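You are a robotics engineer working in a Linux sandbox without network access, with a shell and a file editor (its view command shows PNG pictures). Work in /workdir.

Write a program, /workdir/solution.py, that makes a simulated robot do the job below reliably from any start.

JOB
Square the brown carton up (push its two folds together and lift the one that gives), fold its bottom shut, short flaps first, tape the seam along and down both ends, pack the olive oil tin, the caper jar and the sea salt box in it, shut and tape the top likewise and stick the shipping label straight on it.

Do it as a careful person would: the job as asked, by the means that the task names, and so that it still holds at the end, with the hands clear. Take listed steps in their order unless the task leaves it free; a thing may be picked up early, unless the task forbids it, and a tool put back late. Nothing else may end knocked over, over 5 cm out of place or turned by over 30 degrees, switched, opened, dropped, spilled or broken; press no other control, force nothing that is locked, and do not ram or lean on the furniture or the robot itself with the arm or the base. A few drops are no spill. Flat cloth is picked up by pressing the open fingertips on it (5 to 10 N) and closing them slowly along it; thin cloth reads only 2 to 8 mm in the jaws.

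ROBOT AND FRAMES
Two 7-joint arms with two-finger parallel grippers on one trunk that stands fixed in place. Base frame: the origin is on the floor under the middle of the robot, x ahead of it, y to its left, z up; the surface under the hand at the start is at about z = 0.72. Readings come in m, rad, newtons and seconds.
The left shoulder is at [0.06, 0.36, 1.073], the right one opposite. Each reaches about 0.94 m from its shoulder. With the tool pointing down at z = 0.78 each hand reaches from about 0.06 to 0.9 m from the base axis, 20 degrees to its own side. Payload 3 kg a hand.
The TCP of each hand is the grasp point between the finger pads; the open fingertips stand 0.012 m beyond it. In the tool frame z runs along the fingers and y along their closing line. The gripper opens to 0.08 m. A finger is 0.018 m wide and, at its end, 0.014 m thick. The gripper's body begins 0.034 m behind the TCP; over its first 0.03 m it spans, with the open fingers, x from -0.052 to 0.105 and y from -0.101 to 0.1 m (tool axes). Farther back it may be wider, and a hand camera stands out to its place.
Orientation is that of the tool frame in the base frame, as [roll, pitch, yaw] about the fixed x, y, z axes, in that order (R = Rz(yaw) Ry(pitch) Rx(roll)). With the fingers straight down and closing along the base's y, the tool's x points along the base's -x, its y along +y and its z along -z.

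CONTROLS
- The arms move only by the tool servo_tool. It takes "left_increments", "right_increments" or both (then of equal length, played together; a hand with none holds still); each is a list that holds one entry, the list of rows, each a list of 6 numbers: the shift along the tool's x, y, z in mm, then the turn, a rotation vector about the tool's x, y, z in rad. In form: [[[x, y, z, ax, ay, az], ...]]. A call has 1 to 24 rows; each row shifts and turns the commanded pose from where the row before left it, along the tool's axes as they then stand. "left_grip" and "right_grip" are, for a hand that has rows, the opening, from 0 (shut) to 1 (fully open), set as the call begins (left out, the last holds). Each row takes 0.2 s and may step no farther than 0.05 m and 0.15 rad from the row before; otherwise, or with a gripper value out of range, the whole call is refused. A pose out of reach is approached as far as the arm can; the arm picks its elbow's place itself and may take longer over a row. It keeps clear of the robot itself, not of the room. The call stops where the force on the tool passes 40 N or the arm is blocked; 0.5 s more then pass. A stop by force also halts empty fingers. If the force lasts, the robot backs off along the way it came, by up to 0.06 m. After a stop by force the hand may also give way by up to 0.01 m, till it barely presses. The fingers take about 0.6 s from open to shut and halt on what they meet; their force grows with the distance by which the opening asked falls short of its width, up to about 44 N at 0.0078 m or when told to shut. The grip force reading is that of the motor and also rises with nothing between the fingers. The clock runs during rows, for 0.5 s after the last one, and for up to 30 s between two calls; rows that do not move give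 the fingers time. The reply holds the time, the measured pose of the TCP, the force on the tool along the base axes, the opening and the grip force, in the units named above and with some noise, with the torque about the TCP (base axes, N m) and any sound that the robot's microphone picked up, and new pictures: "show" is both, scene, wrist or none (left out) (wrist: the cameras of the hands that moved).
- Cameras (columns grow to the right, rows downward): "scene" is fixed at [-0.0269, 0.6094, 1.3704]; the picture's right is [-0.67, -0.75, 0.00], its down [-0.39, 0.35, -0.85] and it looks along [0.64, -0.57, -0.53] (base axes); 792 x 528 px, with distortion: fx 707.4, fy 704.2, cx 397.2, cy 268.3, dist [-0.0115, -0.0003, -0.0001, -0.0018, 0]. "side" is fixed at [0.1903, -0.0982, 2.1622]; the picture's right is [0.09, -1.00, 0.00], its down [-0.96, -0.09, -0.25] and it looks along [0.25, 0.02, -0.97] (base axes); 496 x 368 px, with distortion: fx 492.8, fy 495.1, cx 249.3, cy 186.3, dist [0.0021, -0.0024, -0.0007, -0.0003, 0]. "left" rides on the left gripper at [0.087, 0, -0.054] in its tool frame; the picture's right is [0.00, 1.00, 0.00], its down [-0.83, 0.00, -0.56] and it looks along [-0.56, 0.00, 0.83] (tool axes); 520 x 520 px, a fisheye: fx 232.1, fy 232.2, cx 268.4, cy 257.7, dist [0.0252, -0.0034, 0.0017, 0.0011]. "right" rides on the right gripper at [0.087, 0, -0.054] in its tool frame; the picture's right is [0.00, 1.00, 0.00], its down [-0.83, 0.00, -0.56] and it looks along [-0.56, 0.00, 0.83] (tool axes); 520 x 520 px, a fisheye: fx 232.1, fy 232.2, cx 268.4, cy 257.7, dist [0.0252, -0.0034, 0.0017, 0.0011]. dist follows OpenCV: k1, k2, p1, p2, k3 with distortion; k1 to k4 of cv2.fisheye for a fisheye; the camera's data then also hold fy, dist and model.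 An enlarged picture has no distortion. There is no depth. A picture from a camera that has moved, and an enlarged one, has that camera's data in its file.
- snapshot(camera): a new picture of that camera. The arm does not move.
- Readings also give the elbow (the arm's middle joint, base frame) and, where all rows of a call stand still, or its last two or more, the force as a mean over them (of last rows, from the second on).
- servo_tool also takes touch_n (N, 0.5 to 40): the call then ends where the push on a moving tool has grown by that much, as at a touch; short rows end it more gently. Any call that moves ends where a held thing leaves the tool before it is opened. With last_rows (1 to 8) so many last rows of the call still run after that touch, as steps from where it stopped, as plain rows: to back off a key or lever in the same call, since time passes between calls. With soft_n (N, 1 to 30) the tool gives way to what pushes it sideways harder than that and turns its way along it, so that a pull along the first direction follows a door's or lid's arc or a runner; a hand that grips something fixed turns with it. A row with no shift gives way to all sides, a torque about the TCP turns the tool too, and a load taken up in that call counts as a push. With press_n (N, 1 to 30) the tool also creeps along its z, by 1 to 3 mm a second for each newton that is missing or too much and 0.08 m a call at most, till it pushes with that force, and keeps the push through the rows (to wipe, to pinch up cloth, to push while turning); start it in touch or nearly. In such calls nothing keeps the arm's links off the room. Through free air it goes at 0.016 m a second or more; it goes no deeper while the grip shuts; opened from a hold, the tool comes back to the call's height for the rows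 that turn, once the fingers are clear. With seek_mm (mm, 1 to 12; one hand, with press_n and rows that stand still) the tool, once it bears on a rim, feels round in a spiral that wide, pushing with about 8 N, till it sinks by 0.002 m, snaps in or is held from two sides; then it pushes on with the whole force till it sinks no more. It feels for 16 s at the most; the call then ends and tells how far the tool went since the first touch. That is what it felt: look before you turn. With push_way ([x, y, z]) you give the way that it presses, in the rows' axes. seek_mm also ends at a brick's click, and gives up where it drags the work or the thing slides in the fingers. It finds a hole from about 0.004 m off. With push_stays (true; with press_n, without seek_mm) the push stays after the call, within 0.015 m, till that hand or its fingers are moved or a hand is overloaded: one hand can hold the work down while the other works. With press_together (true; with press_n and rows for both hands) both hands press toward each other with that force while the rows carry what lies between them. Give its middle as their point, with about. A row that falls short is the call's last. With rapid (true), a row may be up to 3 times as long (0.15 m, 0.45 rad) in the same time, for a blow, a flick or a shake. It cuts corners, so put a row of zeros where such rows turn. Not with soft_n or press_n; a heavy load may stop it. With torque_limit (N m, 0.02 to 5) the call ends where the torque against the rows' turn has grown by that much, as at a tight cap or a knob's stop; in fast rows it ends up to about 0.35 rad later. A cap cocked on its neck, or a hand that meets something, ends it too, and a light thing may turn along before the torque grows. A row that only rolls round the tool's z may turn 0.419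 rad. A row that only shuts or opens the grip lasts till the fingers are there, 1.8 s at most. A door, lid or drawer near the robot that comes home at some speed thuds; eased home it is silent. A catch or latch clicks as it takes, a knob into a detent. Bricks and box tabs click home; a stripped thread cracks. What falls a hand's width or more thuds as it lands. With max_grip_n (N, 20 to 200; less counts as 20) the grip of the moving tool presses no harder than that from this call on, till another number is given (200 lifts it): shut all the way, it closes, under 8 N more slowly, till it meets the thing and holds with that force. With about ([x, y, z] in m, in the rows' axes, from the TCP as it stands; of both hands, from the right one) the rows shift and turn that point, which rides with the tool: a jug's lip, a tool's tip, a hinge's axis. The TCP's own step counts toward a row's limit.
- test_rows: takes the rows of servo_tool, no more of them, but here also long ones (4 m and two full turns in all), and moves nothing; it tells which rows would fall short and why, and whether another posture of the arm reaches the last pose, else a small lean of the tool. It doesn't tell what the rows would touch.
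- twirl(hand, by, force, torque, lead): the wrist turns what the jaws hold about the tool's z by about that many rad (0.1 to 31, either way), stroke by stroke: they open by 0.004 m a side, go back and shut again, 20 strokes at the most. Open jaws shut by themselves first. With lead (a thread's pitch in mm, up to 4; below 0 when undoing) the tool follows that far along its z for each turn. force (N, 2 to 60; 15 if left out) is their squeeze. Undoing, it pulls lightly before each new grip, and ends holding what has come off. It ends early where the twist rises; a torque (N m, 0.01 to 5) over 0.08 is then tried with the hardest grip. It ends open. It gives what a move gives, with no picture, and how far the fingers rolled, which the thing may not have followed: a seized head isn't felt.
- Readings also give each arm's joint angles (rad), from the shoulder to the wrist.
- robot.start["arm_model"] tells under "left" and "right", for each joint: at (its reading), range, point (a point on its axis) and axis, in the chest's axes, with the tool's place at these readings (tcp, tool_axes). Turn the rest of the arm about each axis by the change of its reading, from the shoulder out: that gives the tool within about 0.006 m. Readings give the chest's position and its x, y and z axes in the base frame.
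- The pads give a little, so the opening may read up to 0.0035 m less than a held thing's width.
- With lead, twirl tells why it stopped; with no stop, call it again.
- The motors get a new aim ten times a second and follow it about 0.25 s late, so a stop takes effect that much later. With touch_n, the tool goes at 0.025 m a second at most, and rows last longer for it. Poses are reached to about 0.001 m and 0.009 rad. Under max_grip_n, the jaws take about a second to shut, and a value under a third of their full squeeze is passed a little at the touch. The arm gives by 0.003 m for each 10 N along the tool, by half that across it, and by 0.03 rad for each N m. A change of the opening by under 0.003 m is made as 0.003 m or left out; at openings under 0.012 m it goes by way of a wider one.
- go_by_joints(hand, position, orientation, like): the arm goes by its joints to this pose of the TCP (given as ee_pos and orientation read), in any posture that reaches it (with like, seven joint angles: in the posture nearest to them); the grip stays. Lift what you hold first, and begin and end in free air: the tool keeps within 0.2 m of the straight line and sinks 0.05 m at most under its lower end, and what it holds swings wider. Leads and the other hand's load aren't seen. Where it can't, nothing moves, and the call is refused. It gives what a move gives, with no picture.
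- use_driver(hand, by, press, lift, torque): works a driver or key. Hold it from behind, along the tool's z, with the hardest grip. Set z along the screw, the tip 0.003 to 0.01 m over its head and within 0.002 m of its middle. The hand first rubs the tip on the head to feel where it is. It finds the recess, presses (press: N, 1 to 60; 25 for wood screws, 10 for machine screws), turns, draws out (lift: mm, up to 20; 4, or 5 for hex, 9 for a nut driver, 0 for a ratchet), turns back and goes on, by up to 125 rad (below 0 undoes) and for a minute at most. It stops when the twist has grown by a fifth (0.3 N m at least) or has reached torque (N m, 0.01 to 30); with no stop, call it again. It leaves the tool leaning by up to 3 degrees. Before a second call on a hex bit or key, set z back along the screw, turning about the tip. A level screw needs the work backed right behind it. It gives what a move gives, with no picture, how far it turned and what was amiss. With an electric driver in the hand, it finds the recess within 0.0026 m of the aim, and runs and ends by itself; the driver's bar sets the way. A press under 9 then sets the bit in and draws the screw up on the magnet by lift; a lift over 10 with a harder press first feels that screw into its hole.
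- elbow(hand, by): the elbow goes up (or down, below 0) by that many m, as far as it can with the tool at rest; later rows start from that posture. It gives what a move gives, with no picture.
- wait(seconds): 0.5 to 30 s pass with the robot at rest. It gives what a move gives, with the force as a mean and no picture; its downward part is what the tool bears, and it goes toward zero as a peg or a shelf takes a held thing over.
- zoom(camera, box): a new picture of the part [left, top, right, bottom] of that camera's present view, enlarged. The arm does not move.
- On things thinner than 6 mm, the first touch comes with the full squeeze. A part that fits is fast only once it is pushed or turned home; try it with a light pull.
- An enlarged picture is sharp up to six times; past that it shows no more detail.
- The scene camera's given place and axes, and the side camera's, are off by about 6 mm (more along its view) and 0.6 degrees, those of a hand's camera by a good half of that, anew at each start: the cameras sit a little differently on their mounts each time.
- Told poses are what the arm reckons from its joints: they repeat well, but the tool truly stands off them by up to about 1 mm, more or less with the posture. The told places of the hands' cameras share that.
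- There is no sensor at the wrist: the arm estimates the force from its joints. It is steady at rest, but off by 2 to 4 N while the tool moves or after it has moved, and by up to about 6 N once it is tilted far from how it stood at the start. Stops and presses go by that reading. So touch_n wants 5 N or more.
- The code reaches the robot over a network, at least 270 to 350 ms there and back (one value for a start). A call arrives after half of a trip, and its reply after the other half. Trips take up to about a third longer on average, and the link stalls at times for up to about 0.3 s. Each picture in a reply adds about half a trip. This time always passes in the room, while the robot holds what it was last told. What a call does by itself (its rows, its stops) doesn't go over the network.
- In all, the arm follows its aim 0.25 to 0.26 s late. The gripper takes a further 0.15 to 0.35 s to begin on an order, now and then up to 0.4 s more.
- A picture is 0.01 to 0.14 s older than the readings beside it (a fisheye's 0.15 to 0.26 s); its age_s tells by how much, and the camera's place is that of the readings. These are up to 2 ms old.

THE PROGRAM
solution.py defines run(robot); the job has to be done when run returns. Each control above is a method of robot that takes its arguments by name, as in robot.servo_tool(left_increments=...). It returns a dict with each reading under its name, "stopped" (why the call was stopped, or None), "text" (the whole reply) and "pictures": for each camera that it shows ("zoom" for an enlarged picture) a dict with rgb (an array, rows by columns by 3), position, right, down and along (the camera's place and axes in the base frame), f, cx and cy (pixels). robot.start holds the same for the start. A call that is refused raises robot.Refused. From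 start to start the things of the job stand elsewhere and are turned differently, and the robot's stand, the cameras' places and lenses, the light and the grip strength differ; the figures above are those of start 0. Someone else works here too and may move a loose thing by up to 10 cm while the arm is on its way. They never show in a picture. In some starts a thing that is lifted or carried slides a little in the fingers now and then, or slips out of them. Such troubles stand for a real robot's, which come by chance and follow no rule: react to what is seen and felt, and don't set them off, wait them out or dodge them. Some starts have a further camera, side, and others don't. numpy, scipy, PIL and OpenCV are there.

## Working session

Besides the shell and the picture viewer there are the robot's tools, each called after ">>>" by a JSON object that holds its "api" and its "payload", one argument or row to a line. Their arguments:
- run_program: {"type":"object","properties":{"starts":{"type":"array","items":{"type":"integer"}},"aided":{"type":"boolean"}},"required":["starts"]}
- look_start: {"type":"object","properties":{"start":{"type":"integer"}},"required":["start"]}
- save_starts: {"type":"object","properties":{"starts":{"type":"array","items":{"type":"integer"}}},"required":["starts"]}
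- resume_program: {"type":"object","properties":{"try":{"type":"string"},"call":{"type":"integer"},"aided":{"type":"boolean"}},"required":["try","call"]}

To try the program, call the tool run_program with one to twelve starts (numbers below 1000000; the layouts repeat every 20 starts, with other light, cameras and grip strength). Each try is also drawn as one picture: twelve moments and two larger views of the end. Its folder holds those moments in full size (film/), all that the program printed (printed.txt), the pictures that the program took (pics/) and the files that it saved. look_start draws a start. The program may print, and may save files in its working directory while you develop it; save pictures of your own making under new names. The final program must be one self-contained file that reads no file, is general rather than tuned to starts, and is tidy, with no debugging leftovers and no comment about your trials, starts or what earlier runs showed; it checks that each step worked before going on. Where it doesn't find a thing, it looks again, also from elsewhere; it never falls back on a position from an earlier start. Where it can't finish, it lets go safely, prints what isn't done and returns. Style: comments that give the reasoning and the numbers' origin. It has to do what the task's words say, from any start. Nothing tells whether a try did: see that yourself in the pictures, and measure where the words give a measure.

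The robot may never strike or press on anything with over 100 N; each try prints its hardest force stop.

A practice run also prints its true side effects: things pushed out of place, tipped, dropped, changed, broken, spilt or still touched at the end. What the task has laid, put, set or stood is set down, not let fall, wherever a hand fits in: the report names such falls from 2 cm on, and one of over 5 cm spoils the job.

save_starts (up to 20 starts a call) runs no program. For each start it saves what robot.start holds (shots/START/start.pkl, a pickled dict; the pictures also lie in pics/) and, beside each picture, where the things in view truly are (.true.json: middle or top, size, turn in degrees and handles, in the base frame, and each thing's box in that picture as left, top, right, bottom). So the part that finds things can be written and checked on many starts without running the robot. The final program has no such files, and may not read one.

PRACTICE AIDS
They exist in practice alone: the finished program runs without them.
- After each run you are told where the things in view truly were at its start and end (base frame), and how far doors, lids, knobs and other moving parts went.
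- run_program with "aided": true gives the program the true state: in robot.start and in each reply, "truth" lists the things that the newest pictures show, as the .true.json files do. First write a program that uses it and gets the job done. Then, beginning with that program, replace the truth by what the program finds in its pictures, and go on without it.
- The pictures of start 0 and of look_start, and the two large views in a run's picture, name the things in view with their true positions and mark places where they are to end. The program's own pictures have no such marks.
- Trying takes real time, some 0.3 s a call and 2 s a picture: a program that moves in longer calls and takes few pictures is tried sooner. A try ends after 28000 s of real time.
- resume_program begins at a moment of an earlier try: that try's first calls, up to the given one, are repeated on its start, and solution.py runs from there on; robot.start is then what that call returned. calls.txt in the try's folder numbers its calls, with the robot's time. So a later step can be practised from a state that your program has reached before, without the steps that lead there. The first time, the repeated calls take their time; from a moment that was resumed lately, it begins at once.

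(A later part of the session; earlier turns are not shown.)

>>> {"api": "resume_program", "payload": {
  "try": "090_start129",
  "call": 597,
  "aided": true
}}

```text
start 129: the program ran to its end; ended at 1359 s after 6 calls; force stops 0; side effects: none; picture: runs/094_start129/film.png
truly, at the start (base frame, m): brown carton middle [0.468, -0.225, 0.722], turned -90.0 degrees; olive oil tin middle [0.466, 0.073, 0.74], turned -25.0 degrees; brown carton inside top [0.423, -0.225, 0.793], turned -90.0 degrees; caper jar middle [0.403, -0.058, 0.753], turned 127.0 degrees; sea salt box middle [0.663, 0.035, 0.74], turned 92.0 degrees; shipping label middle [0.693, -0.145, 0.795], turned -90.0 degrees; green lid middle [0.463, 0.165, 0.732], turned -90.0 degrees; blue lid middle [0.548, 0.165, 0.732], turned -90.0 degrees; oregano pot middle [0.463, 0.24, 0.743], turned -90.0 degrees; salt pot middle [0.548, 0.24, 0.743], turned -90.0 degrees; oil cruet middle [0.633, 0.24, 0.767], turned -90.0 degrees; yellow stopper middle [0.633, 0.165, 0.733], turned -90.0 degrees; black lid middle [0.378, 0.165, 0.732], turned -90.0 degrees; pepper pot middle [0.378, 0.24, 0.743], turned -90.0 degrees; brown carton back wall middle [0.468, -0.365, 0.731], turned to 178.0 degrees (shut 90.0, open 0.0); brown carton back bottom flap middle [0.382, -0.365, 0.731], turned to 0.0 degrees (shut 90.0, open 0.0)
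truly, at the end (base frame, m): brown carton middle [0.439, -0.225, 0.772], turned -16.0 degrees; shipping label middle [0.43, -0.261, 0.825], turned -105.0 degrees; brown carton front top flap middle [0.43, -0.259, 0.823], turned to 90.2 degrees (shut 90.0, open 0.0); brown carton right top flap middle [0.489, -0.314, 0.819], turned to 89.9 degrees (shut 90.0, open 0.0); brown carton back top flap middle [0.412, -0.329, 0.823], turned to 90.2 degrees (shut 90.0, open 0.0); brown carton right wall middle [0.524, -0.323, 0.772], turned to 89.1 degrees (shut 90.0, open 0.0); brown carton left top flap middle [0.352, -0.274, 0.819], turned to 89.9 degrees (shut 90.0, open 0.0); brown carton back wall middle [0.402, -0.364, 0.772], turned to 90.9 degrees (shut 90.0, open 0.0); brown carton back bottom flap middle [0.412, -0.329, 0.722], turned to 90.0 degrees (shut 90.0, open 0.0); brown carton left wall middle [0.318, -0.265, 0.772], turned to 89.1 degrees (shut 90.0, open 0.0); red tape gun middle [0.502, -0.572, 0.749], turned 11.0 degrees; label feeder middle [0.719, -0.145, 0.757], turned -90.0 degrees; carton leaflet middle [0.887, -0.435, 0.853], turned -90.0 degrees
truly, parts that move: brown carton back wall turns from 90 (shut) to 0 (open) degrees: 178 at the start, 90.9 to 178 on the way, 90.9 at the end; brown carton back bottom flap turns from 90 (shut) to 0 (open) degrees: 0 at the start, 0 to 90 on the way, 90 at the end; brown carton front top flap turns from 90 (shut) to 0 (open) degrees: 90.3 at the start, 90.2 to 90.3 on the way, 90.2 at the end; brown carton left top flap turns from 90 (shut) to 0 (open) degrees: 89.9 at the start, 89.9 to 89.9 on the way, 89.9 at the end; brown carton back top flap turns from 90 (shut) to 0 (open) degrees: 90.3 at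 the start, 90.2 to 90.3 on the way, 90.2 at the end; brown carton left wall turns from 90 (shut) to 0 (open) degrees: 89.1 at the start, 89.1 to 89.1 on the way, 89.1 at the end; brown carton right top flap turns from 90 (shut) to 0 (open) degrees: 89.9 at the start, 89.9 to 89.9 on the way, 89.9 at the end; brown carton right wall turns from 90 (shut) to 0 (open) degrees: 89.1 at the start, 89.1 to 89.1 on the way, 89.1 at the end
```

```bash
cd /workdir/dev; cat ../runs/093_start129/log.txt;  cat ../runs/094_start129/log.txt; ./Q 090 129 575 590 L; ./M @93_129 2 520 'f*'
```

```text
[15] sticking the label on #537 t1348
  f 539 (-83,36,113) o12.4 (-0,-1,-1) ('(-0.4,34.2,2.1)', -89, 0, [0.825, 0.825])
  f 542 (-83,36,113) o12.4 (0,-1,-1) ('(-0.4,34.2,2.1)', -89, 0, [0.825, 0.825])
DONE t1352
[15] sticking the label on #537 t1354
  f 539 (37,37,49) o30.4 (0,0,-1) ('(-0.4,34.2,2.1)', -89, 0, [0.825, 0.825])
  f 542 (37,37,49) o30.4 (0,-0,-1) ('(-0.4,34.2,2.1)', -89, 0, [0.825, 0.825])
DONE t1358
575 1352 servo (467,-269,872) F(1,1,-0) o30.4 q(0.70,0.92,0.44,1.26,-0.40,1.05,-2.24)
576 1354 servo (467,-270,853) F(1,0,-1) o30.4 q(0.70,0.94,0.43,1.26,-0.41,1.02,-2.23)
577 1356 servo (466,-269,838) F(-1,3,9) o30.6 q(0.71,0.97,0.42,1.26,-0.41,1.00,-2.23)
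578 1357 servo (466,-270,873) F(1,-1,-2) o30.4 q(0.70,0.92,0.44,1.26,-0.40,1.05,-2.23)
579 1359 servo (430,-259,873) F(2,-1,-0) o30.4 q(0.68,0.82,0.46,1.45,-0.40,0.97,-2.17)
580 1360 servo (430,-259,853) F(1,0,-1) o30.4 q(0.69,0.85,0.45,1.44,-0.41,0.95,-2.17)
581 1362 servo (430,-259,838) F(-0,4,8) o30.4 q(0.69,0.88,0.44,1.44,-0.43,0.92,-2.16)
582 1364 servo (430,-259,873) F(1,1,-2) o30.4 q(0.68,0.82,0.46,1.44,-0.41,0.98,-2.17)
583 1365 servo (398,-250,873) F(2,0,-1) o30.4 q(0.67,0.75,0.48,1.58,-0.41,0.92,-2.12)
584 1366 servo (398,-250,854) F(2,0,1) o30.4 q(0.68,0.78,0.47,1.57,-0.42,0.89,-2.12)
585 1369 servo (398,-250,838) F(0,5,9) o30.4 q(0.69,0.81,0.46,1.57,-0.43,0.87,-2.11)
586 1370 servo (399,-250,873) F(0,0,-1) o30.4 q(0.69,0.74,0.46,1.57,-0.39,0.92,-2.14)
587 1372 servo (399,-251,1101) F(2,0,-1) o30.4 q(0.66,0.54,0.56,1.31,-0.28,1.37,-2.21)
588 1377 go_by (351,-196,1061) F(2,-2,-0) o30.4 q(0.85,0.11,0.26,2.06,-0.12,0.67,0.22)
589 1380 go_by (351,-196,1061) F(0,-1,-1) o30.4 q(0.84,0.11,0.26,2.06,-0.11,0.67,0.22)
```

>>> {"api": "resume_program", "payload": {
  "try": "090_start129",
  "call": 608,
  "aided": true
}}

```text
start 129: the program ran to its end; ended at 1378 s after 6 calls; force stops 0; side effects: none; picture: runs/095_start129/film.png
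truly, at the start (base frame, m): brown carton middle [0.468, -0.225, 0.722], turned -90.0 degrees; olive oil tin middle [0.466, 0.073, 0.74], turned -25.0 degrees; brown carton inside top [0.423, -0.225, 0.793], turned -90.0 degrees; caper jar middle [0.403, -0.058, 0.753], turned 127.0 degrees; sea salt box middle [0.663, 0.035, 0.74], turned 92.0 degrees; shipping label middle [0.693, -0.145, 0.795], turned -90.0 degrees; green lid middle [0.463, 0.165, 0.732], turned -90.0 degrees; blue lid middle [0.548, 0.165, 0.732], turned -90.0 degrees; oregano pot middle [0.463, 0.24, 0.743], turned -90.0 degrees; salt pot middle [0.548, 0.24, 0.743], turned -90.0 degrees; oil cruet middle [0.633, 0.24, 0.767], turned -90.0 degrees; yellow stopper middle [0.633, 0.165, 0.733], turned -90.0 degrees; black lid middle [0.378, 0.165, 0.732], turned -90.0 degrees; pepper pot middle [0.378, 0.24, 0.743], turned -90.0 degrees; brown carton back wall middle [0.468, -0.365, 0.731], turned to 178.0 degrees (shut 90.0, open 0.0); brown carton back bottom flap middle [0.382, -0.365, 0.731], turned to 0.0 degrees (shut 90.0, open 0.0)
truly, at the end (base frame, m): brown carton middle [0.439, -0.225, 0.772], turned -16.0 degrees; shipping label middle [0.43, -0.261, 0.825], turned -105.0 degrees; brown carton front top flap middle [0.43, -0.259, 0.823], turned to 90.2 degrees (shut 90.0, open 0.0); brown carton left top flap middle [0.352, -0.274, 0.819], turned to 89.9 degrees (shut 90.0, open 0.0); brown carton back top flap middle [0.412, -0.329, 0.823], turned to 90.2 degrees (shut 90.0, open 0.0); brown carton right top flap middle [0.489, -0.314, 0.819], turned to 89.9 degrees (shut 90.0, open 0.0); brown carton left wall middle [0.318, -0.265, 0.772], turned to 89.1 degrees (shut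 90.0, open 0.0); brown carton back wall middle [0.402, -0.364, 0.772], turned to 90.9 degrees (shut 90.0, open 0.0); brown carton back bottom flap middle [0.412, -0.329, 0.722], turned to 90.0 degrees (shut 90.0, open 0.0); brown carton right wall middle [0.524, -0.323, 0.772], turned to 89.1 degrees (shut 90.0, open 0.0); red tape gun middle [0.502, -0.572, 0.749], turned 11.0 degrees; label feeder middle [0.719, -0.145, 0.757], turned -90.0 degrees; black lid middle [0.378, 0.165, 0.732], turned -90.0 degrees; green lid middle [0.463, 0.165, 0.732], turned -90.0 degrees
truly, parts that move: brown carton back wall turns from 90 (shut) to 0 (open) degrees: 178 at the start, 90.9 to 178 on the way, 90.9 at the end; brown carton back bottom flap turns from 90 (shut) to 0 (open) degrees: 0 at the start, 0 to 90 on the way, 90 at the end; brown carton front top flap turns from 90 (shut) to 0 (open) degrees: 90.2 at the start, 90.2 to 90.2 on the way, 90.2 at the end; brown carton right top flap turns from 90 (shut) to 0 (open) degrees: 89.9 at the start, 89.9 to 89.9 on the way, 89.9 at the end; brown carton back top flap turns from 90 (shut) to 0 (open) degrees: 90.2 at the start, 90.2 to 90.2 on the way, 90.2 at the end; brown carton left top flap turns from 90 (shut) to 0 (open) degrees: 89.9 at the start, 89.9 to 89.9 on the way, 89.9 at the end; brown carton right wall turns from 90 (shut) to 0 (open) degrees: 89.1 at the start, 89.1 to 89.1 on the way, 89.1 at the end; brown carton left wall turns from 90 (shut) to 0 (open) degrees: 89.1 at the start, 89.1 to 89.1 on the way, 89.1 at the end
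```

```bash
cd /workdir/dev; cat ../runs/095_start129/log.txt; grep -A25 "^\[15\]" ../runs/090_start129/log.txt | cut -c1-200; ./M @95_129 2 520 'f*'
```

```text
[15] sticking the label on #537 t1372
  f 539 (-34,36,50) o30.4 (2,-1,-1) ('(-0.4,34.2,2.1)', -89, 0, [0.825, 0.825])
  f 542 (-34,36,50) o30.4 (2,-1,-1) ('(-0.4,34.2,2.1)', -89, 0, [0.825, 0.825])
DONE t1376
[15] sticking the label on #536 t1262
  #541 see (448,-209,44.2) d(-0,-0) (-0,90,90,90,90) a0.81 e(-0.0,0.3,0.3)max1.1 dyaw0.2 kbf=90 ktf=90 fbf=90 ftf=90 lbf=90 ltf=90 lw=89 rtf=90
  find_label bel None 
  label None true (220.6,-125.0,-27.8) -44 tilt 0
  plan_labelling (423,-296,-15.8)  0.6s
  hover v544l (-0.6,-0.0) 0.2 a0.73 b0.05
  #553 moved olive oil tin (462,-193,746)->(442,-299,746) yaw164.0 tilt3
  #553 moved caper jar (397,-259,760)->(353,-275,760) yaw-50.0 tilt0
  #553 moved sea salt box (452,-204,786)->(428,-296,786) yaw-15.0 tilt3
  #554 see (421,-294,-15.9) d(-3,1) (-1,90,90,90,90) a0.86 e(-0.1,0.4,0.3)max1.0 dyaw0.1 kbf=90 ktf=90 fbf=90 ftf=90 lbf=90 ltf=90 lw=89 rtf=90
  plan_labelling (421,-294,-15.9)  0.0s
  #559 moved red tape gun (605,-54,964)->(502,-572,749) yaw11.0 tilt0
  find_label bel (693,-145,-0.3) e(-0.0,0.1,-0.3)
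  #591 see (421,-294,-15.9) d(0,0) (-1,90,90,90,90) a0.84 e(0.0,0.2,0.3)max1.0 dyaw0.1 kbf=90 ktf=90 fbf=90 ftf=90 lbf=90 ltf=90 lw=89 rtf=90
  find_label bel None 
  label None true (17.0,131.0,-102.8) 90 tilt 180
sticking the label on: the label is not on the carton
  TROUBLE2 #591 stick_label:2511 
  #600 see (421,-294,-15.8) d(0,-0) (-0,-7,-10,-8,-9) a0.50 e(0.4,0.1,0.3)max1.3 dyaw0.2 kbf=90 ktf=90 ftf=90 lbf=90 ltf=90 lw=89 rtf=90
  #600 see (422,-319,-44.8) d(-14,6) (-0,-3,-9,4,6) a0.08 e(1.4,-24.0,0.3)max75.5 dyaw-28.8 kbf=90 ktf=90 ftf=90 lbf=90 ltf=90 lw=89 rtf=90
  #600 see (421,-294,-15.8) d(0,-0) (-0,-7,-10,-8,-11) a0.50 e(0.5,0.1,0.3)max1.4 dyaw0.2 kbf=90 ktf=90 ftf=90 lbf=90 ltf=90 lw=89 rtf=90
  #600 see (398,-329,28.2) d(8,-4) (0,-17,3,5,6) a0.08 e(24.6,-9.0,0.3)max75.5 dyaw44.2 kbf=90 ktf=90 ftf=90 lbf=90 ltf=90 lw=89 rtf=90
  #600 see (421,-295,-16.6) d(0,-0) (-1,-7,-78,-8,-78) a0.39 e(0.4,-0.2,0.3)max2.3 dyaw-0.6 kbf=90 ktf=90 ftf=90 lbf=90 ltf=90 lw=89 rtf=90
  #600 see (378,-316,-103.8) d(-12,8) (1,1,-91,-12,-77) a0.23 e(-18.6,-0.6,0.3)max77.1 dyaw2.2 kbf=90 ktf=90 ftf=90 lbf=90 ltf=90 lw=89 rtf=90
  #600 see (421,-295,-16.6) d(0,-0) (-1,-7,-78,-8,-78) a0.39 e(0.3,-0.2,0.3)max2.3 dyaw-0.6 kbf=90 ktf=90 ftf=90 lbf=90 ltf=90 lw=89 rtf=90
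  #600 see (360,-307,17.6) d(-1,2) (1,-20,-75,0,-69) a0.06 e(-9.9,3.8,0.3)max78.8 dyaw33.6 kbf=90 ktf=90 ftf=90 lbf=90 ltf=90 lw=89 rtf=90
```

View /tmp/a.jpg

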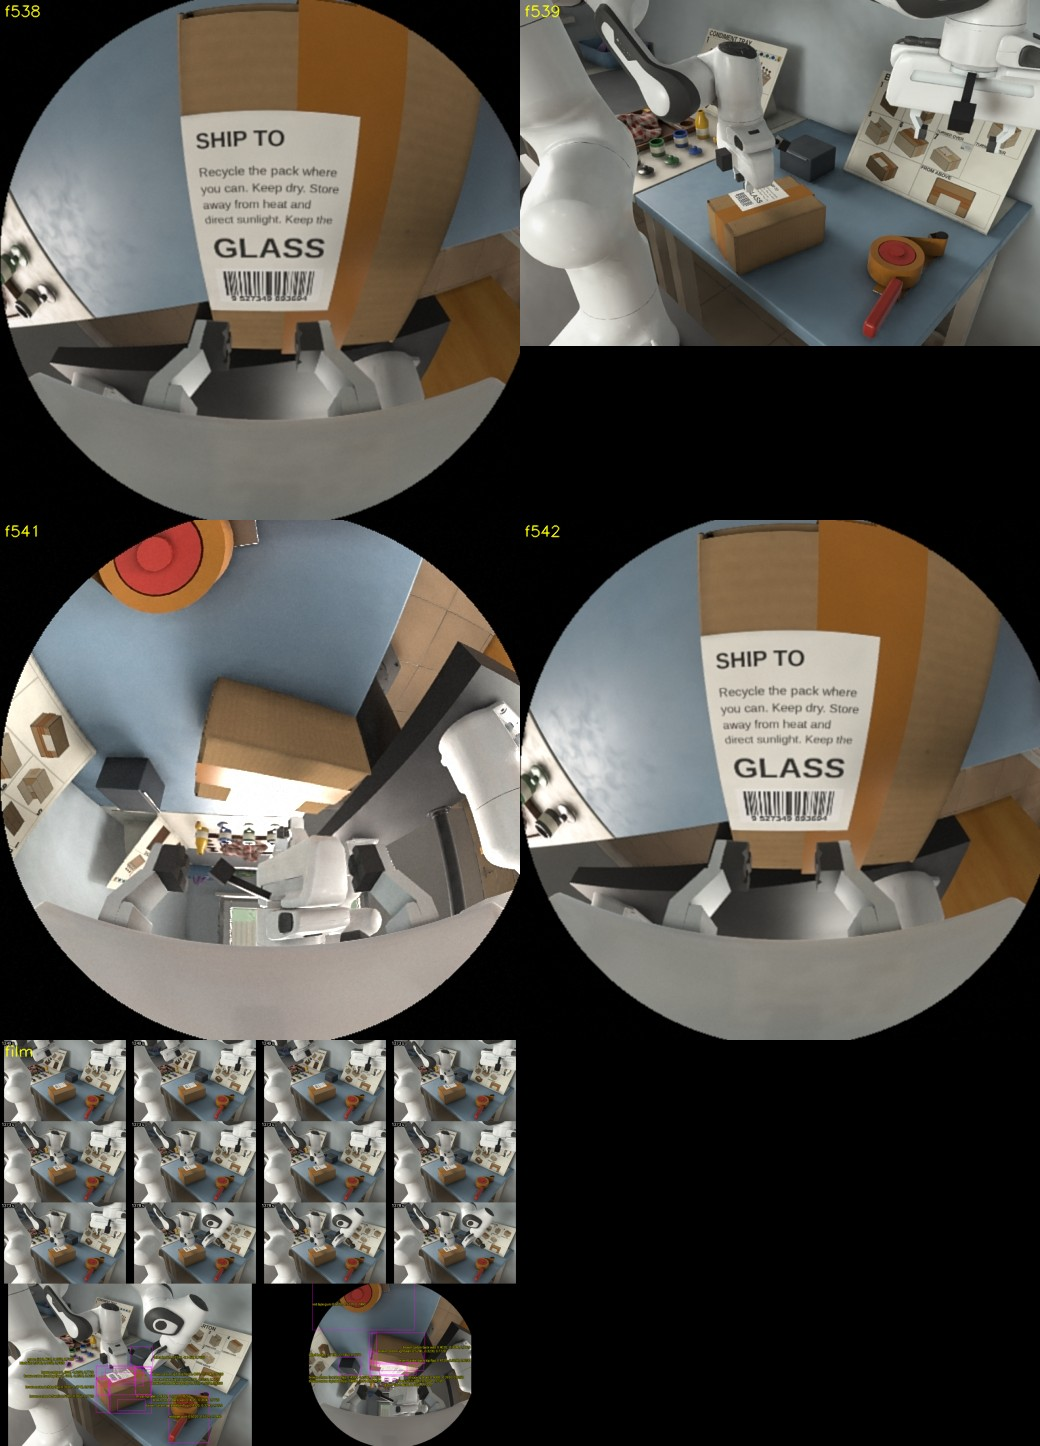

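>>> {"api": "resume_program", "payload": {
  "try": "090_start129",
  "call": 613,
  "aided": true
}}

```text
start 129: the program ran to its end; ended at 1388 s after 7 calls; force stops 0; side effects: none; picture: runs/096_start129/film.png
truly, at the start (base frame, m): brown carton middle [0.468, -0.225, 0.722], turned -90.0 degrees; olive oil tin middle [0.466, 0.073, 0.74], turned -25.0 degrees; brown carton inside top [0.423, -0.225, 0.793], turned -90.0 degrees; caper jar middle [0.403, -0.058, 0.753], turned 127.0 degrees; sea salt box middle [0.663, 0.035, 0.74], turned 92.0 degrees; shipping label middle [0.693, -0.145, 0.795], turned -90.0 degrees; green lid middle [0.463, 0.165, 0.732], turned -90.0 degrees; blue lid middle [0.548, 0.165, 0.732], turned -90.0 degrees; oregano pot middle [0.463, 0.24, 0.743], turned -90.0 degrees; salt pot middle [0.548, 0.24, 0.743], turned -90.0 degrees; oil cruet middle [0.633, 0.24, 0.767], turned -90.0 degrees; yellow stopper middle [0.633, 0.165, 0.733], turned -90.0 degrees; black lid middle [0.378, 0.165, 0.732], turned -90.0 degrees; pepper pot middle [0.378, 0.24, 0.743], turned -90.0 degrees; brown carton back wall middle [0.468, -0.365, 0.731], turned to 178.0 degrees (shut 90.0, open 0.0); brown carton back bottom flap middle [0.382, -0.365, 0.731], turned to 0.0 degrees (shut 90.0, open 0.0)
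truly, at the end (base frame, m): brown carton middle [0.439, -0.225, 0.772], turned -16.0 degrees; shipping label middle [0.43, -0.261, 0.825], turned -105.0 degrees; brown carton back top flap middle [0.412, -0.329, 0.823], turned to 90.2 degrees (shut 90.0, open 0.0); brown carton right top flap middle [0.489, -0.314, 0.819], turned to 89.9 degrees (shut 90.0, open 0.0); brown carton back wall middle [0.402, -0.364, 0.772], turned to 90.9 degrees (shut 90.0, open 0.0); brown carton front top flap middle [0.43, -0.259, 0.823], turned to 90.2 degrees (shut 90.0, open 0.0); red tape gun middle [0.502, -0.572, 0.749], turned 11.0 degrees; brown carton right wall middle [0.524, -0.323, 0.772], turned to 89.1 degrees (shut 90.0, open 0.0); brown carton left top flap middle [0.352, -0.274, 0.819], turned to 89.9 degrees (shut 90.0, open 0.0); brown carton back bottom flap middle [0.412, -0.329, 0.722], turned to 90.0 degrees (shut 90.0, open 0.0); brown carton left wall middle [0.318, -0.265, 0.772], turned to 89.1 degrees (shut 90.0, open 0.0)
truly, parts that move: brown carton back wall turns from 90 (shut) to 0 (open) degrees: 178 at the start, 90.9 to 178 on the way, 90.9 at the end; brown carton back bottom flap turns from 90 (shut) to 0 (open) degrees: 0 at the start, 0 to 90 on the way, 90 at the end; brown carton front top flap turns from 90 (shut) to 0 (open) degrees: 90.2 at the start, 90.2 to 90.2 on the way, 90.2 at the end; brown carton left top flap turns from 90 (shut) to 0 (open) degrees: 89.9 at the start, 89.9 to 89.9 on the way, 89.9 at the end; brown carton back top flap turns from 90 (shut) to 0 (open) degrees: 90.2 at the start, 90.2 to 90.2 on the way, 90.2 at the end; brown carton right top flap turns from 90 (shut) to 0 (open) degrees: 89.9 at the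 start, 89.9 to 89.9 on the way, 89.9 at the end; brown carton left wall turns from 90 (shut) to 0 (open) degrees: 89.1 at the start, 89.1 to 89.1 on the way, 89.1 at the end; brown carton right wall turns from 90 (shut) to 0 (open) degrees: 89.1 at the start, 89.1 to 89.1 on the way, 89.1 at the end
```

```bash
cd /workdir/dev; cat ../runs/096_start129/log.txt; ./Q 090 129 555 574 L;  ./Q 090 129 586 592 R; ls ../runs/090_start129/film; ./M @90_129 3 520 v559l v590l v591r
```

```text
[15] sticking the label on #537 t1383
  f 539 (-93,75,238) o30.4 (1,-1,-0) ('(-0.4,34.2,2.1)', -89, 0, [0.825, 0.825])
  f 543 (-93,75,238) o30.4 (1,-1,-0) ('(-0.4,34.2,2.1)', -89, 0, [0.825, 0.825])
DONE t1387
555 1296 servo (355,-197,1060) F(0,-0,-1) o80.0 q(0.91,0.12,0.19,2.05,-0.10,0.67,0.19)
556 1299 go_by (354,-197,1060) F(-1,-0,-0) o80.0 q(0.91,0.12,0.19,2.05,-0.10,0.67,0.19)
557 1301 servo (355,-197,1099) F(-0,-0,-1) o80.0 q(0.90,0.08,0.20,2.00,-0.08,0.76,0.18)
558 1304 go_by (645,-108,960) F(0,-0,-1) o80.0 q(0.64,0.75,0.05,1.24,-0.04,1.15,0.02)
560 1306 servo (643,-106,1100) F(1,1,-2) o80.0 q(0.64,0.71,0.06,0.95,-0.04,1.48,0.01)
561 1311 servo (606,-144,844) F(-2,-1,-1) o40.0 q(1.11,0.81,-0.37,1.66,-1.44,0.46,0.63)
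562 1312 servo (606,-144,808) F(-1,-0,-2) o40.0 q(1.11,0.89,-0.37,1.61,-1.47,0.45,0.69)
563 1315 servo (646,-144,814) F(-1,-1,-2) o40.0 q(1.03,0.95,-0.35,1.49,-1.41,0.43,0.59)
564 1317 servo (647,-144,814) F(2,-1,-0) o0.5 q(1.03,0.95,-0.36,1.49,-1.42,0.43,0.59)
565 1323 servo (578,-144,892) F(0,-1,-3) o0.5 q(1.17,0.67,-0.38,1.78,-1.41,0.50,0.58)
566 1326 servo (566,-143,945) F(-1,-1,-2) o0.5 q(1.18,0.54,-0.36,1.84,-1.35,0.54,0.47)
567 1327 go_by (566,-143,945) F(-1,-1,-2) o0.5 q(1.18,0.54,-0.36,1.84,-1.35,0.54,0.48)
568 1331 servo (412,-254,941) F(-0,-0,-3) o0.5 q(1.34,0.52,-0.24,1.86,-1.44,0.58,0.52)
569 1336 servo (392,-249,860) F(-2,1,-1) o0.5 q(1.28,0.63,-0.18,1.84,-1.28,0.48,0.43)
570 1338 servo (394,-249,852) F(0,0,-0) o0.5 q(1.16,0.64,-0.07,1.83,-1.05,0.47,0.17)
571 1340 servo (394,-249,851) F(-1,0,-2) o12.4 q(1.15,0.64,-0.07,1.83,-1.05,0.46,0.17)
572 1344 servo (365,-241,854) F(1,-1,-1) o12.4 q(1.19,0.59,-0.07,1.90,-1.08,0.47,0.24)
573 1347 servo (351,-238,935) F(-0,-1,-1) o12.4 q(0.98,0.43,0.18,1.91,-0.57,0.66,-0.28)
574 1348 servo (352,-237,1102) F(-1,-0,-0) o12.4 q(0.94,0.23,0.26,1.76,-0.41,0.98,-0.46)
586 1370 servo (450,-650,1100) F(1,1,2) o80.0 q(-0.59,-0.21,-0.04,2.23,-0.01,1.12,-0.98)
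587 1372 servo (450,-650,1100) F(2,1,2) o80.0 q(-0.59,-0.21,-0.04,2.23,-0.01,1.12,-0.98)
588 1377 go_by (450,-650,1100) F(2,0,1) o80.0 q(-0.59,-0.21,-0.04,2.23,-0.01,1.12,-0.98)
589 1380 go_by (490,-393,1060) F(1,0,2) o80.0 q(-0.33,-0.21,0.15,2.30,0.26,1.28,-2.47)
00_0s.png
01_57s.png
02_108s.png
03_182s.png
04_294s.png
05_469s.png
06_717s.png
07_866s.png
08_1073s.png
09_1226s.png
10_1421s.png
11_1510s.png
```

View /tmp/a.jpg

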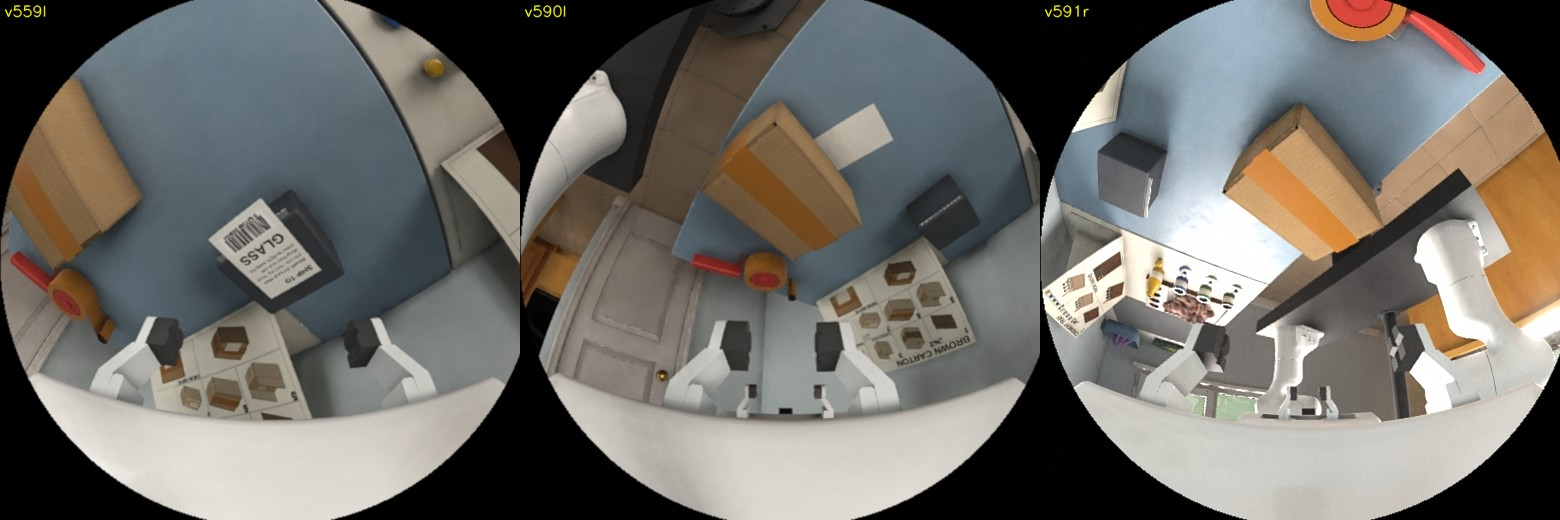

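```bash
cd /workdir/dev; cat ../runs/092_start129/log.txt ../runs/091_start129/log.txt | cut -c1-150; ls ../runs/092_start129/f5*; ./M @92_129 4 500 'f5*'
```

```text
[15] sticking the label on #537 t1340
  f 540 (-39,36,29) o0.5 (-1,-0,-1) ('(6.9,34.2,17.1)', -89, 0, [0.825, 0.856])
  f 543 (-39,36,29) o12.4 (-2,-0,-2) ('(5.0,33.6,16.1)', -89, 1, [0.825, 0.853])
  f 546 (-67,36,30) o12.4 (0,1,-2) ('(-1.3,33.9,2.1)', -89, 0, [0.825, 0.825])
  f 549 (-81,37,111) o12.4 (0,-0,-3) ('(-1.3,33.9,2.1)', -89, 0, [0.825, 0.825])
DONE t1354
[15] sticking the label on #537 t1265
  #542 see (448,-209,44.2) d(-0,-0) (-0,90,90,90,90) a0.82 e(-0.1,0.4,0.3)max1.3 dyaw0.2 kbf=90 ktf=90 ftf=90 lbf=90 ltf=90 lw=89 rbf=90 rtf=90
  find_label bel None 
  label None true (220.6,-125.0,-27.8) -44 tilt 0
  plan_labelling (423,-296,-15.8)  0.7s
  hover v545l (-0.5,-0.2) 0.1 a0.74 b0.05
  #554 moved olive oil tin (462,-193,746)->(442,-299,746) yaw164.0 tilt3
  #554 moved caper jar (397,-259,760)->(353,-275,760) yaw-51.0 tilt0
  #554 moved sea salt box (452,-204,786)->(428,-296,786) yaw-16.0 tilt3
  #555 see (421,-295,-16.2) d(-3,1) (-1,90,90,90,90) a0.86 e(-0.2,-0.1,0.3)max0.8 dyaw-0.2 kbf=90 ktf=90 ftf=90 lbf=90 ltf=90 lw=89 rbf=90 rtf=90
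  plan_labelling (421,-295,-16.2)  0.1s
  find_label bel (693,-145,-0.3) e(-0.2,0.0,-0.3)
  f 571 (-20,35,117) o0.5 (-2,-0,-1) ('(16.5,34.5,80.2)', -90, 47, [0.864, 0.943])
  f 574 (-38,36,29) o0.5 (1,-1,3) ('(8.2,34.2,17.1)', -90, 1, [0.824, 0.856])
  f 576 (-38,36,29) o12.4 (-1,-0,-1) ('(6.0,34.6,16.1)', -90, 1, [0.825, 0.853])
  f 578 (-69,36,30) o12.4 (1,1,-2) ('(0.7,35.1,3.1)', -90, 3, [0.825, 0.827])
  f 580 (-83,35,111) o12.4 (0,-1,-2) ('(0.7,35.1,3.1)', -90, 3, [0.825, 0.827])
  #600 see (420,-293,-16.1) d(-0,1) (-1,90,90,90,90) a0.79 e(-0.2,0.6,0.3)max1.4 dyaw-0.1 kbf=90 ktf=90 ftf=90 lbf=90 ltf=90 lw=89 rbf=90 rtf=90
  label ('(0.3,34.8)', -0.1) true (1.2,34.1,3.1) 0 tilt 3
DONE t1392
../runs/092_start129/f539.png
../runs/092_start129/f540.png
../runs/092_start129/f542.png
../runs/092_start129/f543.png
../runs/092_start129/f545.png
../runs/092_start129/f546.png
../runs/092_start129/f548.png
../runs/092_start129/f549.png
```

View /tmp/a.jpg

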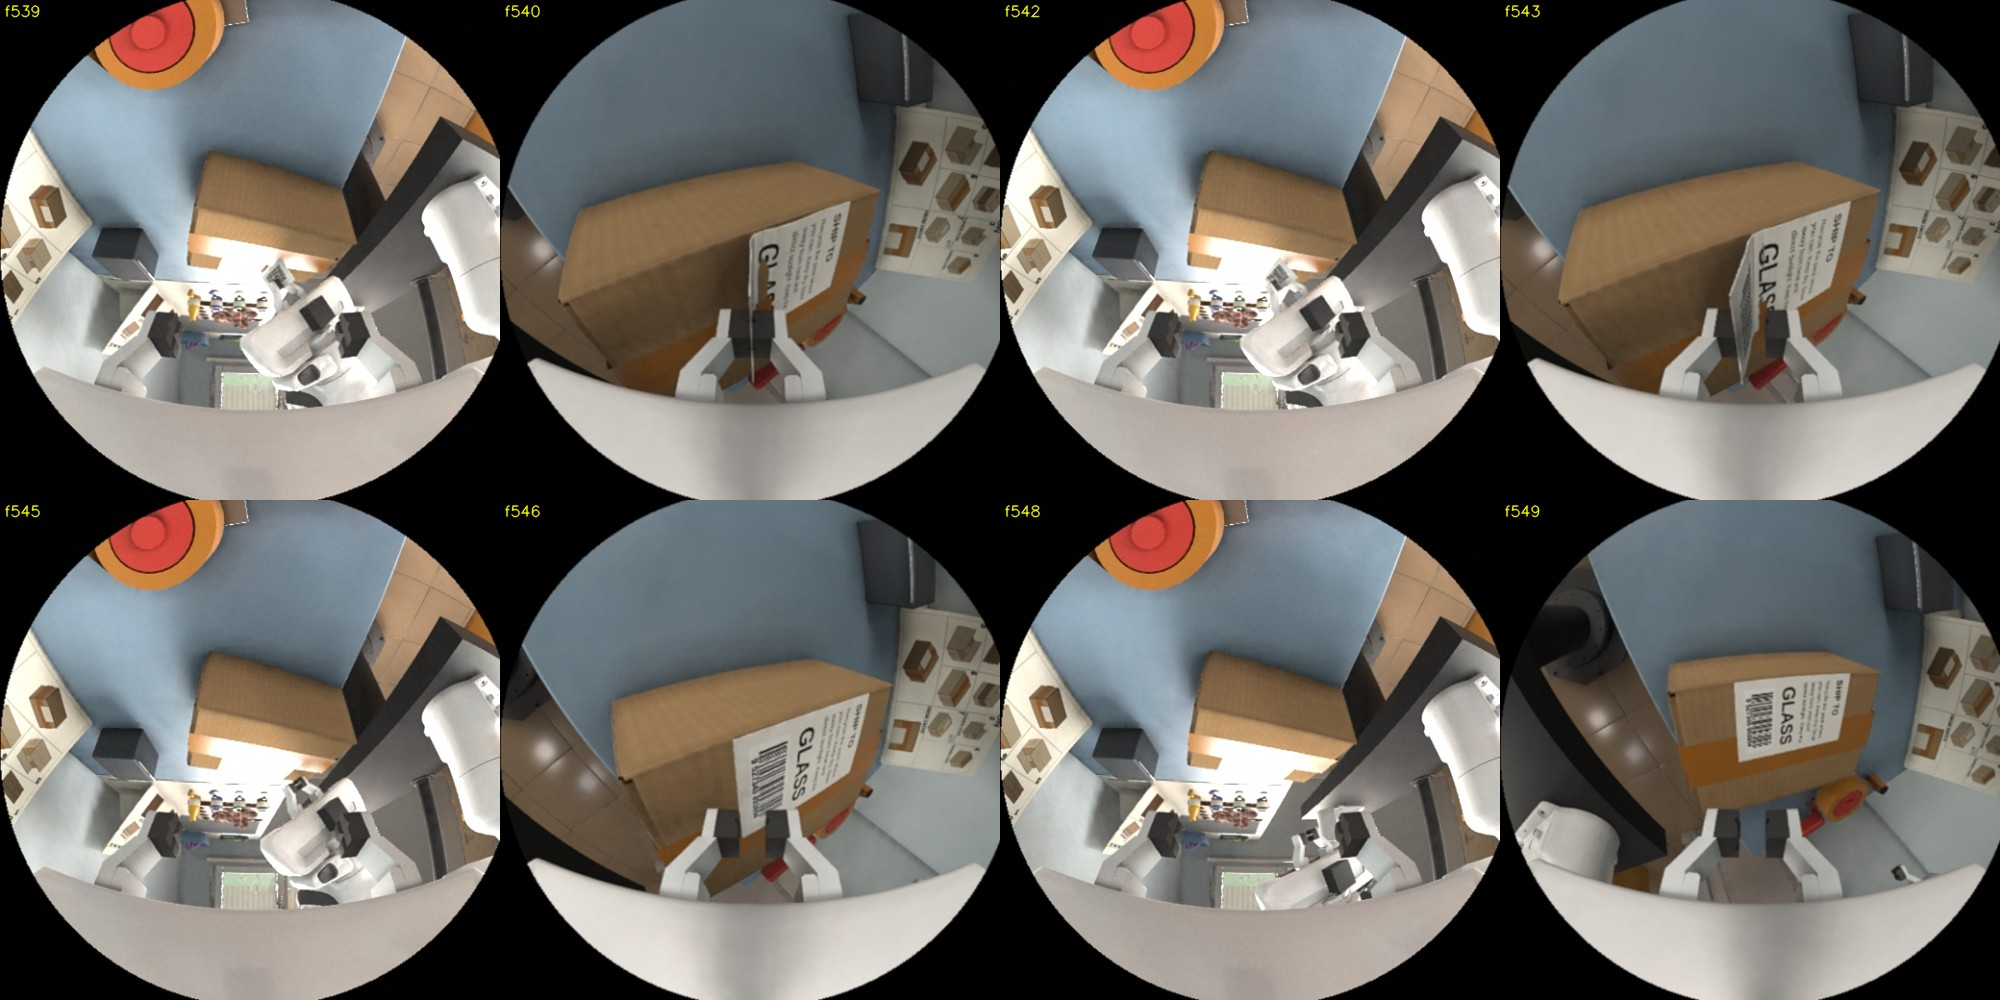

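```bash
cd /workdir/dev; sed -n 1,135p src/c_vision.py; grep -n "def bare_share" -A14 src/c_vision.py; grep -n "def tape_cover" -A22 src/c_vision.py; grep -n "def label_model" -A30 src/c_vision.py
```

```text
# ---------------------------------------------------------------- pictures

# Colours as hue, its tolerance, and least and greatest saturation in the plane
# (log red/green, log blue/green), with white at the origin. Light and shade
# leave these alone, and the table's blue tells each camera's colour cast.
TABLE_CHROMA = (-0.18, 0.13)
TINTS = {'table': (144, 28, 0.13, 0.38), 'card': (-59, 16, 0.23, 0.66), 'tape': (-59, 16, 0.6, 9),
         'red': (-5, 16, 0.6, 9), 'brass': (-70, 22, 0.62, 9),
         TIN: (-120, 35, 0.18, 9), JAR: (39, 20, 0.4, 9), SALT: (140, 18, 0.45, 9)}
GOOD_TINTS = {TIN: TIN, JAR: JAR, SALT: (SALT, 'white')}


def ramp(value, middle, width):
    return np.clip(0.5 + (value - middle) / width, 0, 1)


class Eye:
    """What is learned about a hand camera: its colour cast and how it sits on its mount."""

    def __init__(self, rgb):
        seen = rgb[60:300, 100:420].reshape(-1, 3) + 3.0
        chroma = np.log(seen[:, ::2] / seen[:, 1:2])
        middle = vec(*TABLE_CHROMA)
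        for radius in (0.2, 0.12, 0.08, 0.08):      # climb to the table's cluster
            near = np.linalg.norm(chroma - middle, axis=1) < radius
            if not near.any():
                raise Trouble('the table is not in view')
            middle = np.median(chroma[near], axis=0)
        self.cast = (middle - TABLE_CHROMA).astype(np.float32)
        self.table_level = float(np.median(seen[near, 1]))
        self.mount = np.zeros(6)                    # shift and turn, in the camera's axes


class View:
    """A fisheye picture with its place in the room."""

    def __init__(self, picture, eye):
        self.picture, self.eye, self.tints = picture, eye, {}
        self.rgb = cv2.GaussianBlur(picture['rgb'].astype(np.float32), (0, 0), 0.6)
        smooth = cv2.GaussianBlur(self.rgb, (0, 0), 0.7) + 3
        a, b = np.moveaxis(np.log(smooth[..., ::2] / smooth[..., 1:2]) - eye.cast, -1, 0)
        self.hue, self.saturation = np.degrees(np.arctan2(b, a)), np.hypot(a, b)
        self.level = smooth[..., 1] / eye.table_level
        self.settle()

    def settle(self):
        told = np.array([self.picture[key] for key in ('right', 'down', 'along')]).T
        self.position = self.picture['position'] + told @ self.eye.mount[:3]
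        self.axes = told @ Rotation.from_rotvec(self.eye.mount[3:]).as_matrix()

    def tint(self, name):
        """From 0 to 1 for each pixel: how well it has this colour, or one of these."""
        if name not in self.tints:
            if isinstance(name, tuple):
                match = np.max([self.tint(one) for one in name], axis=0)
            elif name == 'white':
                match = ramp(-self.saturation, -0.13, 0.06) * ramp(self.level, 1.1, 0.2)
            else:
                hue, spread, least, most = TINTS[name]
                match = (ramp(-abs(wrap(self.hue - hue)), -spread, 8)
                         * ramp(self.saturation, least, 0.06) * ramp(-self.saturation, -most, 0.1))
            self.tints[name] = match.astype(np.float32)
        return self.tints[name]

    def project(self, points):
        """Pixels of these points, and whether each lies in the free part of the picture."""
        c = self.picture
        x, y, z = np.moveaxis((points - self.position) @ self.axes, -1, 0)
        across = np.hypot(x, y) + 1e-12
        angle = np.arctan2(across, z)
        scale = angle * np.polyval([*c['dist'][::-1], 1], angle ** 2) / across
        u, v = c['f'] * x * scale + c['cx'], c['fy'] * y * scale + c['cy']
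        # The image circle ends at 62 degrees; the hand's own fingers begin 15 degrees under the middle.
        return np.stack([u, v], -1).astype(np.float32), (angle < 1.05) & (y * scale < 0.26)

    def sample(self, image, points):
        """The image's values at an array of points, rows by columns by 3."""
        pixels, free = self.project(points)
        return cv2.remap(image, pixels[..., 0], pixels[..., 1], cv2.INTER_LINEAR), free


def first_hit(blocks, origin, rays):
    """How far each ray runs till it meets a block."""
    inverse = np.linalg.inv(blocks[:, 1:])
    start = np.einsum('bi,bij->bj', origin - blocks[:, 0], inverse)
    way = np.einsum('ri,bij->rbj', rays, inverse)
    way[abs(way) < 1e-9] = 1e-9
    a, b = -start / way, (1 - start) / way
    enter, leave = np.minimum(a, b).max(-1), np.maximum(a, b).min(-1)
    return np.where((enter < leave) & (enter > 0), enter, np.inf).min(1)


class Outline:
    """Points on those edges of a model that a view sees against something behind."""

    def __init__(self, blocks, view, spacing=0.006):
        eye = np.einsum('bi,bij->bj', view.position - blocks[:, 0], np.linalg.inv(blocks[:, 1:]))
        facing = np.stack([eye < 0, eye > 1], -1)
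        index, local, way = [], [], []
        for b, k, s, t in itertools.product(range(len(blocks)), range(3), (0, 1), (0, 1)):
            i, j = (k + 1) % 3, (k + 2) % 3
            count = int(np.linalg.norm(blocks[b, k + 1]) / spacing)
            if count and facing[b, i, s] != facing[b, j, t]:
                spots = np.zeros((count, 3))
                spots[:, i], spots[:, j], spots[:, k] = s, t, (np.arange(count) + 0.5) / count
                index += [b] * count
                local += [*spots]
                way += [blocks[b, k + 1]] * count
        self.index, self.local = np.array(index), np.array(local)
        points = self.points(blocks)
        sight = points - view.position
        distance = np.linalg.norm(sight, axis=1)
        out = unit(np.cross(way, sight))
        middles = blocks[:, 0] + blocks[:, 1:].sum(1) / 2
        out *= np.sign(((points - middles[self.index]) * out).sum(1))[:, None]
        pixel = distance / view.picture['f']
        behind = first_hit(blocks, view.position, unit(sight + out * pixel[:, None] * 1.5)) - distance
        keep = (behind > 0.006) & view.project(points)[1]
        self.index, self.local, self.out = self.index[keep], self.local[keep], out[keep]
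        self.pixel, self.bare = pixel[keep], np.isinf(behind[keep])

    def points(self, blocks):
        own = blocks[self.index]
        return own[:, 0] + np.einsum('ni,nij->nj', self.local, own[:, 1:])

    def search(self, blocks, view, tint, reach):
        """For each point, how many pixels farther out the picture has its edge, and how clearly."""
        steps = np.arange(-reach - 3, reach + 3.1, 0.5)
        line = self.points(blocks)[:, None] + (self.out * self.pixel[:, None])[:, None] * steps[:, None]
        colour, own = view.sample(view.rgb, line)[0], view.sample(view.tint(tint), line)[0]
        slope = np.linalg.norm(colour[:, 2:] - colour[:, :-2], axis=-1)
        before, at, after = slope[:, 4:-6], slope[:, 5:-5], slope[:, 6:-4]
        contrast = at / (colour[:, 6:-6].mean(-1) + 25)
        # The thing's colour has to lie inside the edge and, on the bare outline, not outside it.
346:def bare_share(blocks, views):
347-    """The share of the points 6 mm inside the carton's expected outline that show no card; a few prove nothing."""
348-    bare = []
349-    for view in views:
350-        outline = Outline(blocks, view)
351-        points = (outline.points(blocks) - outline.out * 0.006)[outline.bare]
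352-        points = points[np.isfinite(first_hit(blocks, view.position, unit(points - view.position)))]
353-        if len(points):
354-            match, free = view.sample(view.tint(('card', 'tape')), points[None])
355-            bare += list(match[free] < 0.3)
356-    return sum(bare) / (len(bare) + 10)
357-
358-
359-def lies_in(name, box, views):
360-    """Whether 3 square cm of a good's colour show through the carton's opening."""
365:def tape_cover(box, views):
366-    """The share of the seam that is taped, and how far the tape runs down the far and the near end.
367-
368-    The first view sees the far end and the second the near one. Tape is twice
369-    as saturated as the card beside it, except where it glares.
370-    """
371-    def taped(view, line):
372-        across = np.array([[box.at(x, y, z) for y in (-0.012, 0, 0.012, -0.045, 0.045)] for x, z in line])
373-        saturation = view.sample(view.saturation.astype(np.float32), across)[0]
374-        return saturation[:, :3].mean(1) > 1.3 * saturation[:, 3:].mean(1)
375-
376-    seam = [(x, BOARD) for x in np.linspace(-0.1, 0.1, 41)]
377-    depths = np.arange(0.006, 0.07, 0.002)
378-    legs = [taped(view, [(s * END, -depth) for depth in depths]) for view, s in zip(views, (1, -1))]
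379-    return (np.max([taped(view, seam) for view in views], axis=0).mean(),
380-            *(BOARD + depths[np.argmin([*leg[:-1], False])] for leg in legs))
381-
382-
383-def find_leaflet(view, room):
384-    """The x of the foot of the leaflet that leans at the back of the table, and the y of its two ends."""
385-    white = from_above(view, 'white', TABLE)
386-    white[:, (PLAN_Y > room.left - 0.02) | (PLAN_Y < room.right - 0.02)] = 0
387-    white[PLAN_X < room.front + 0.2] = 0
```

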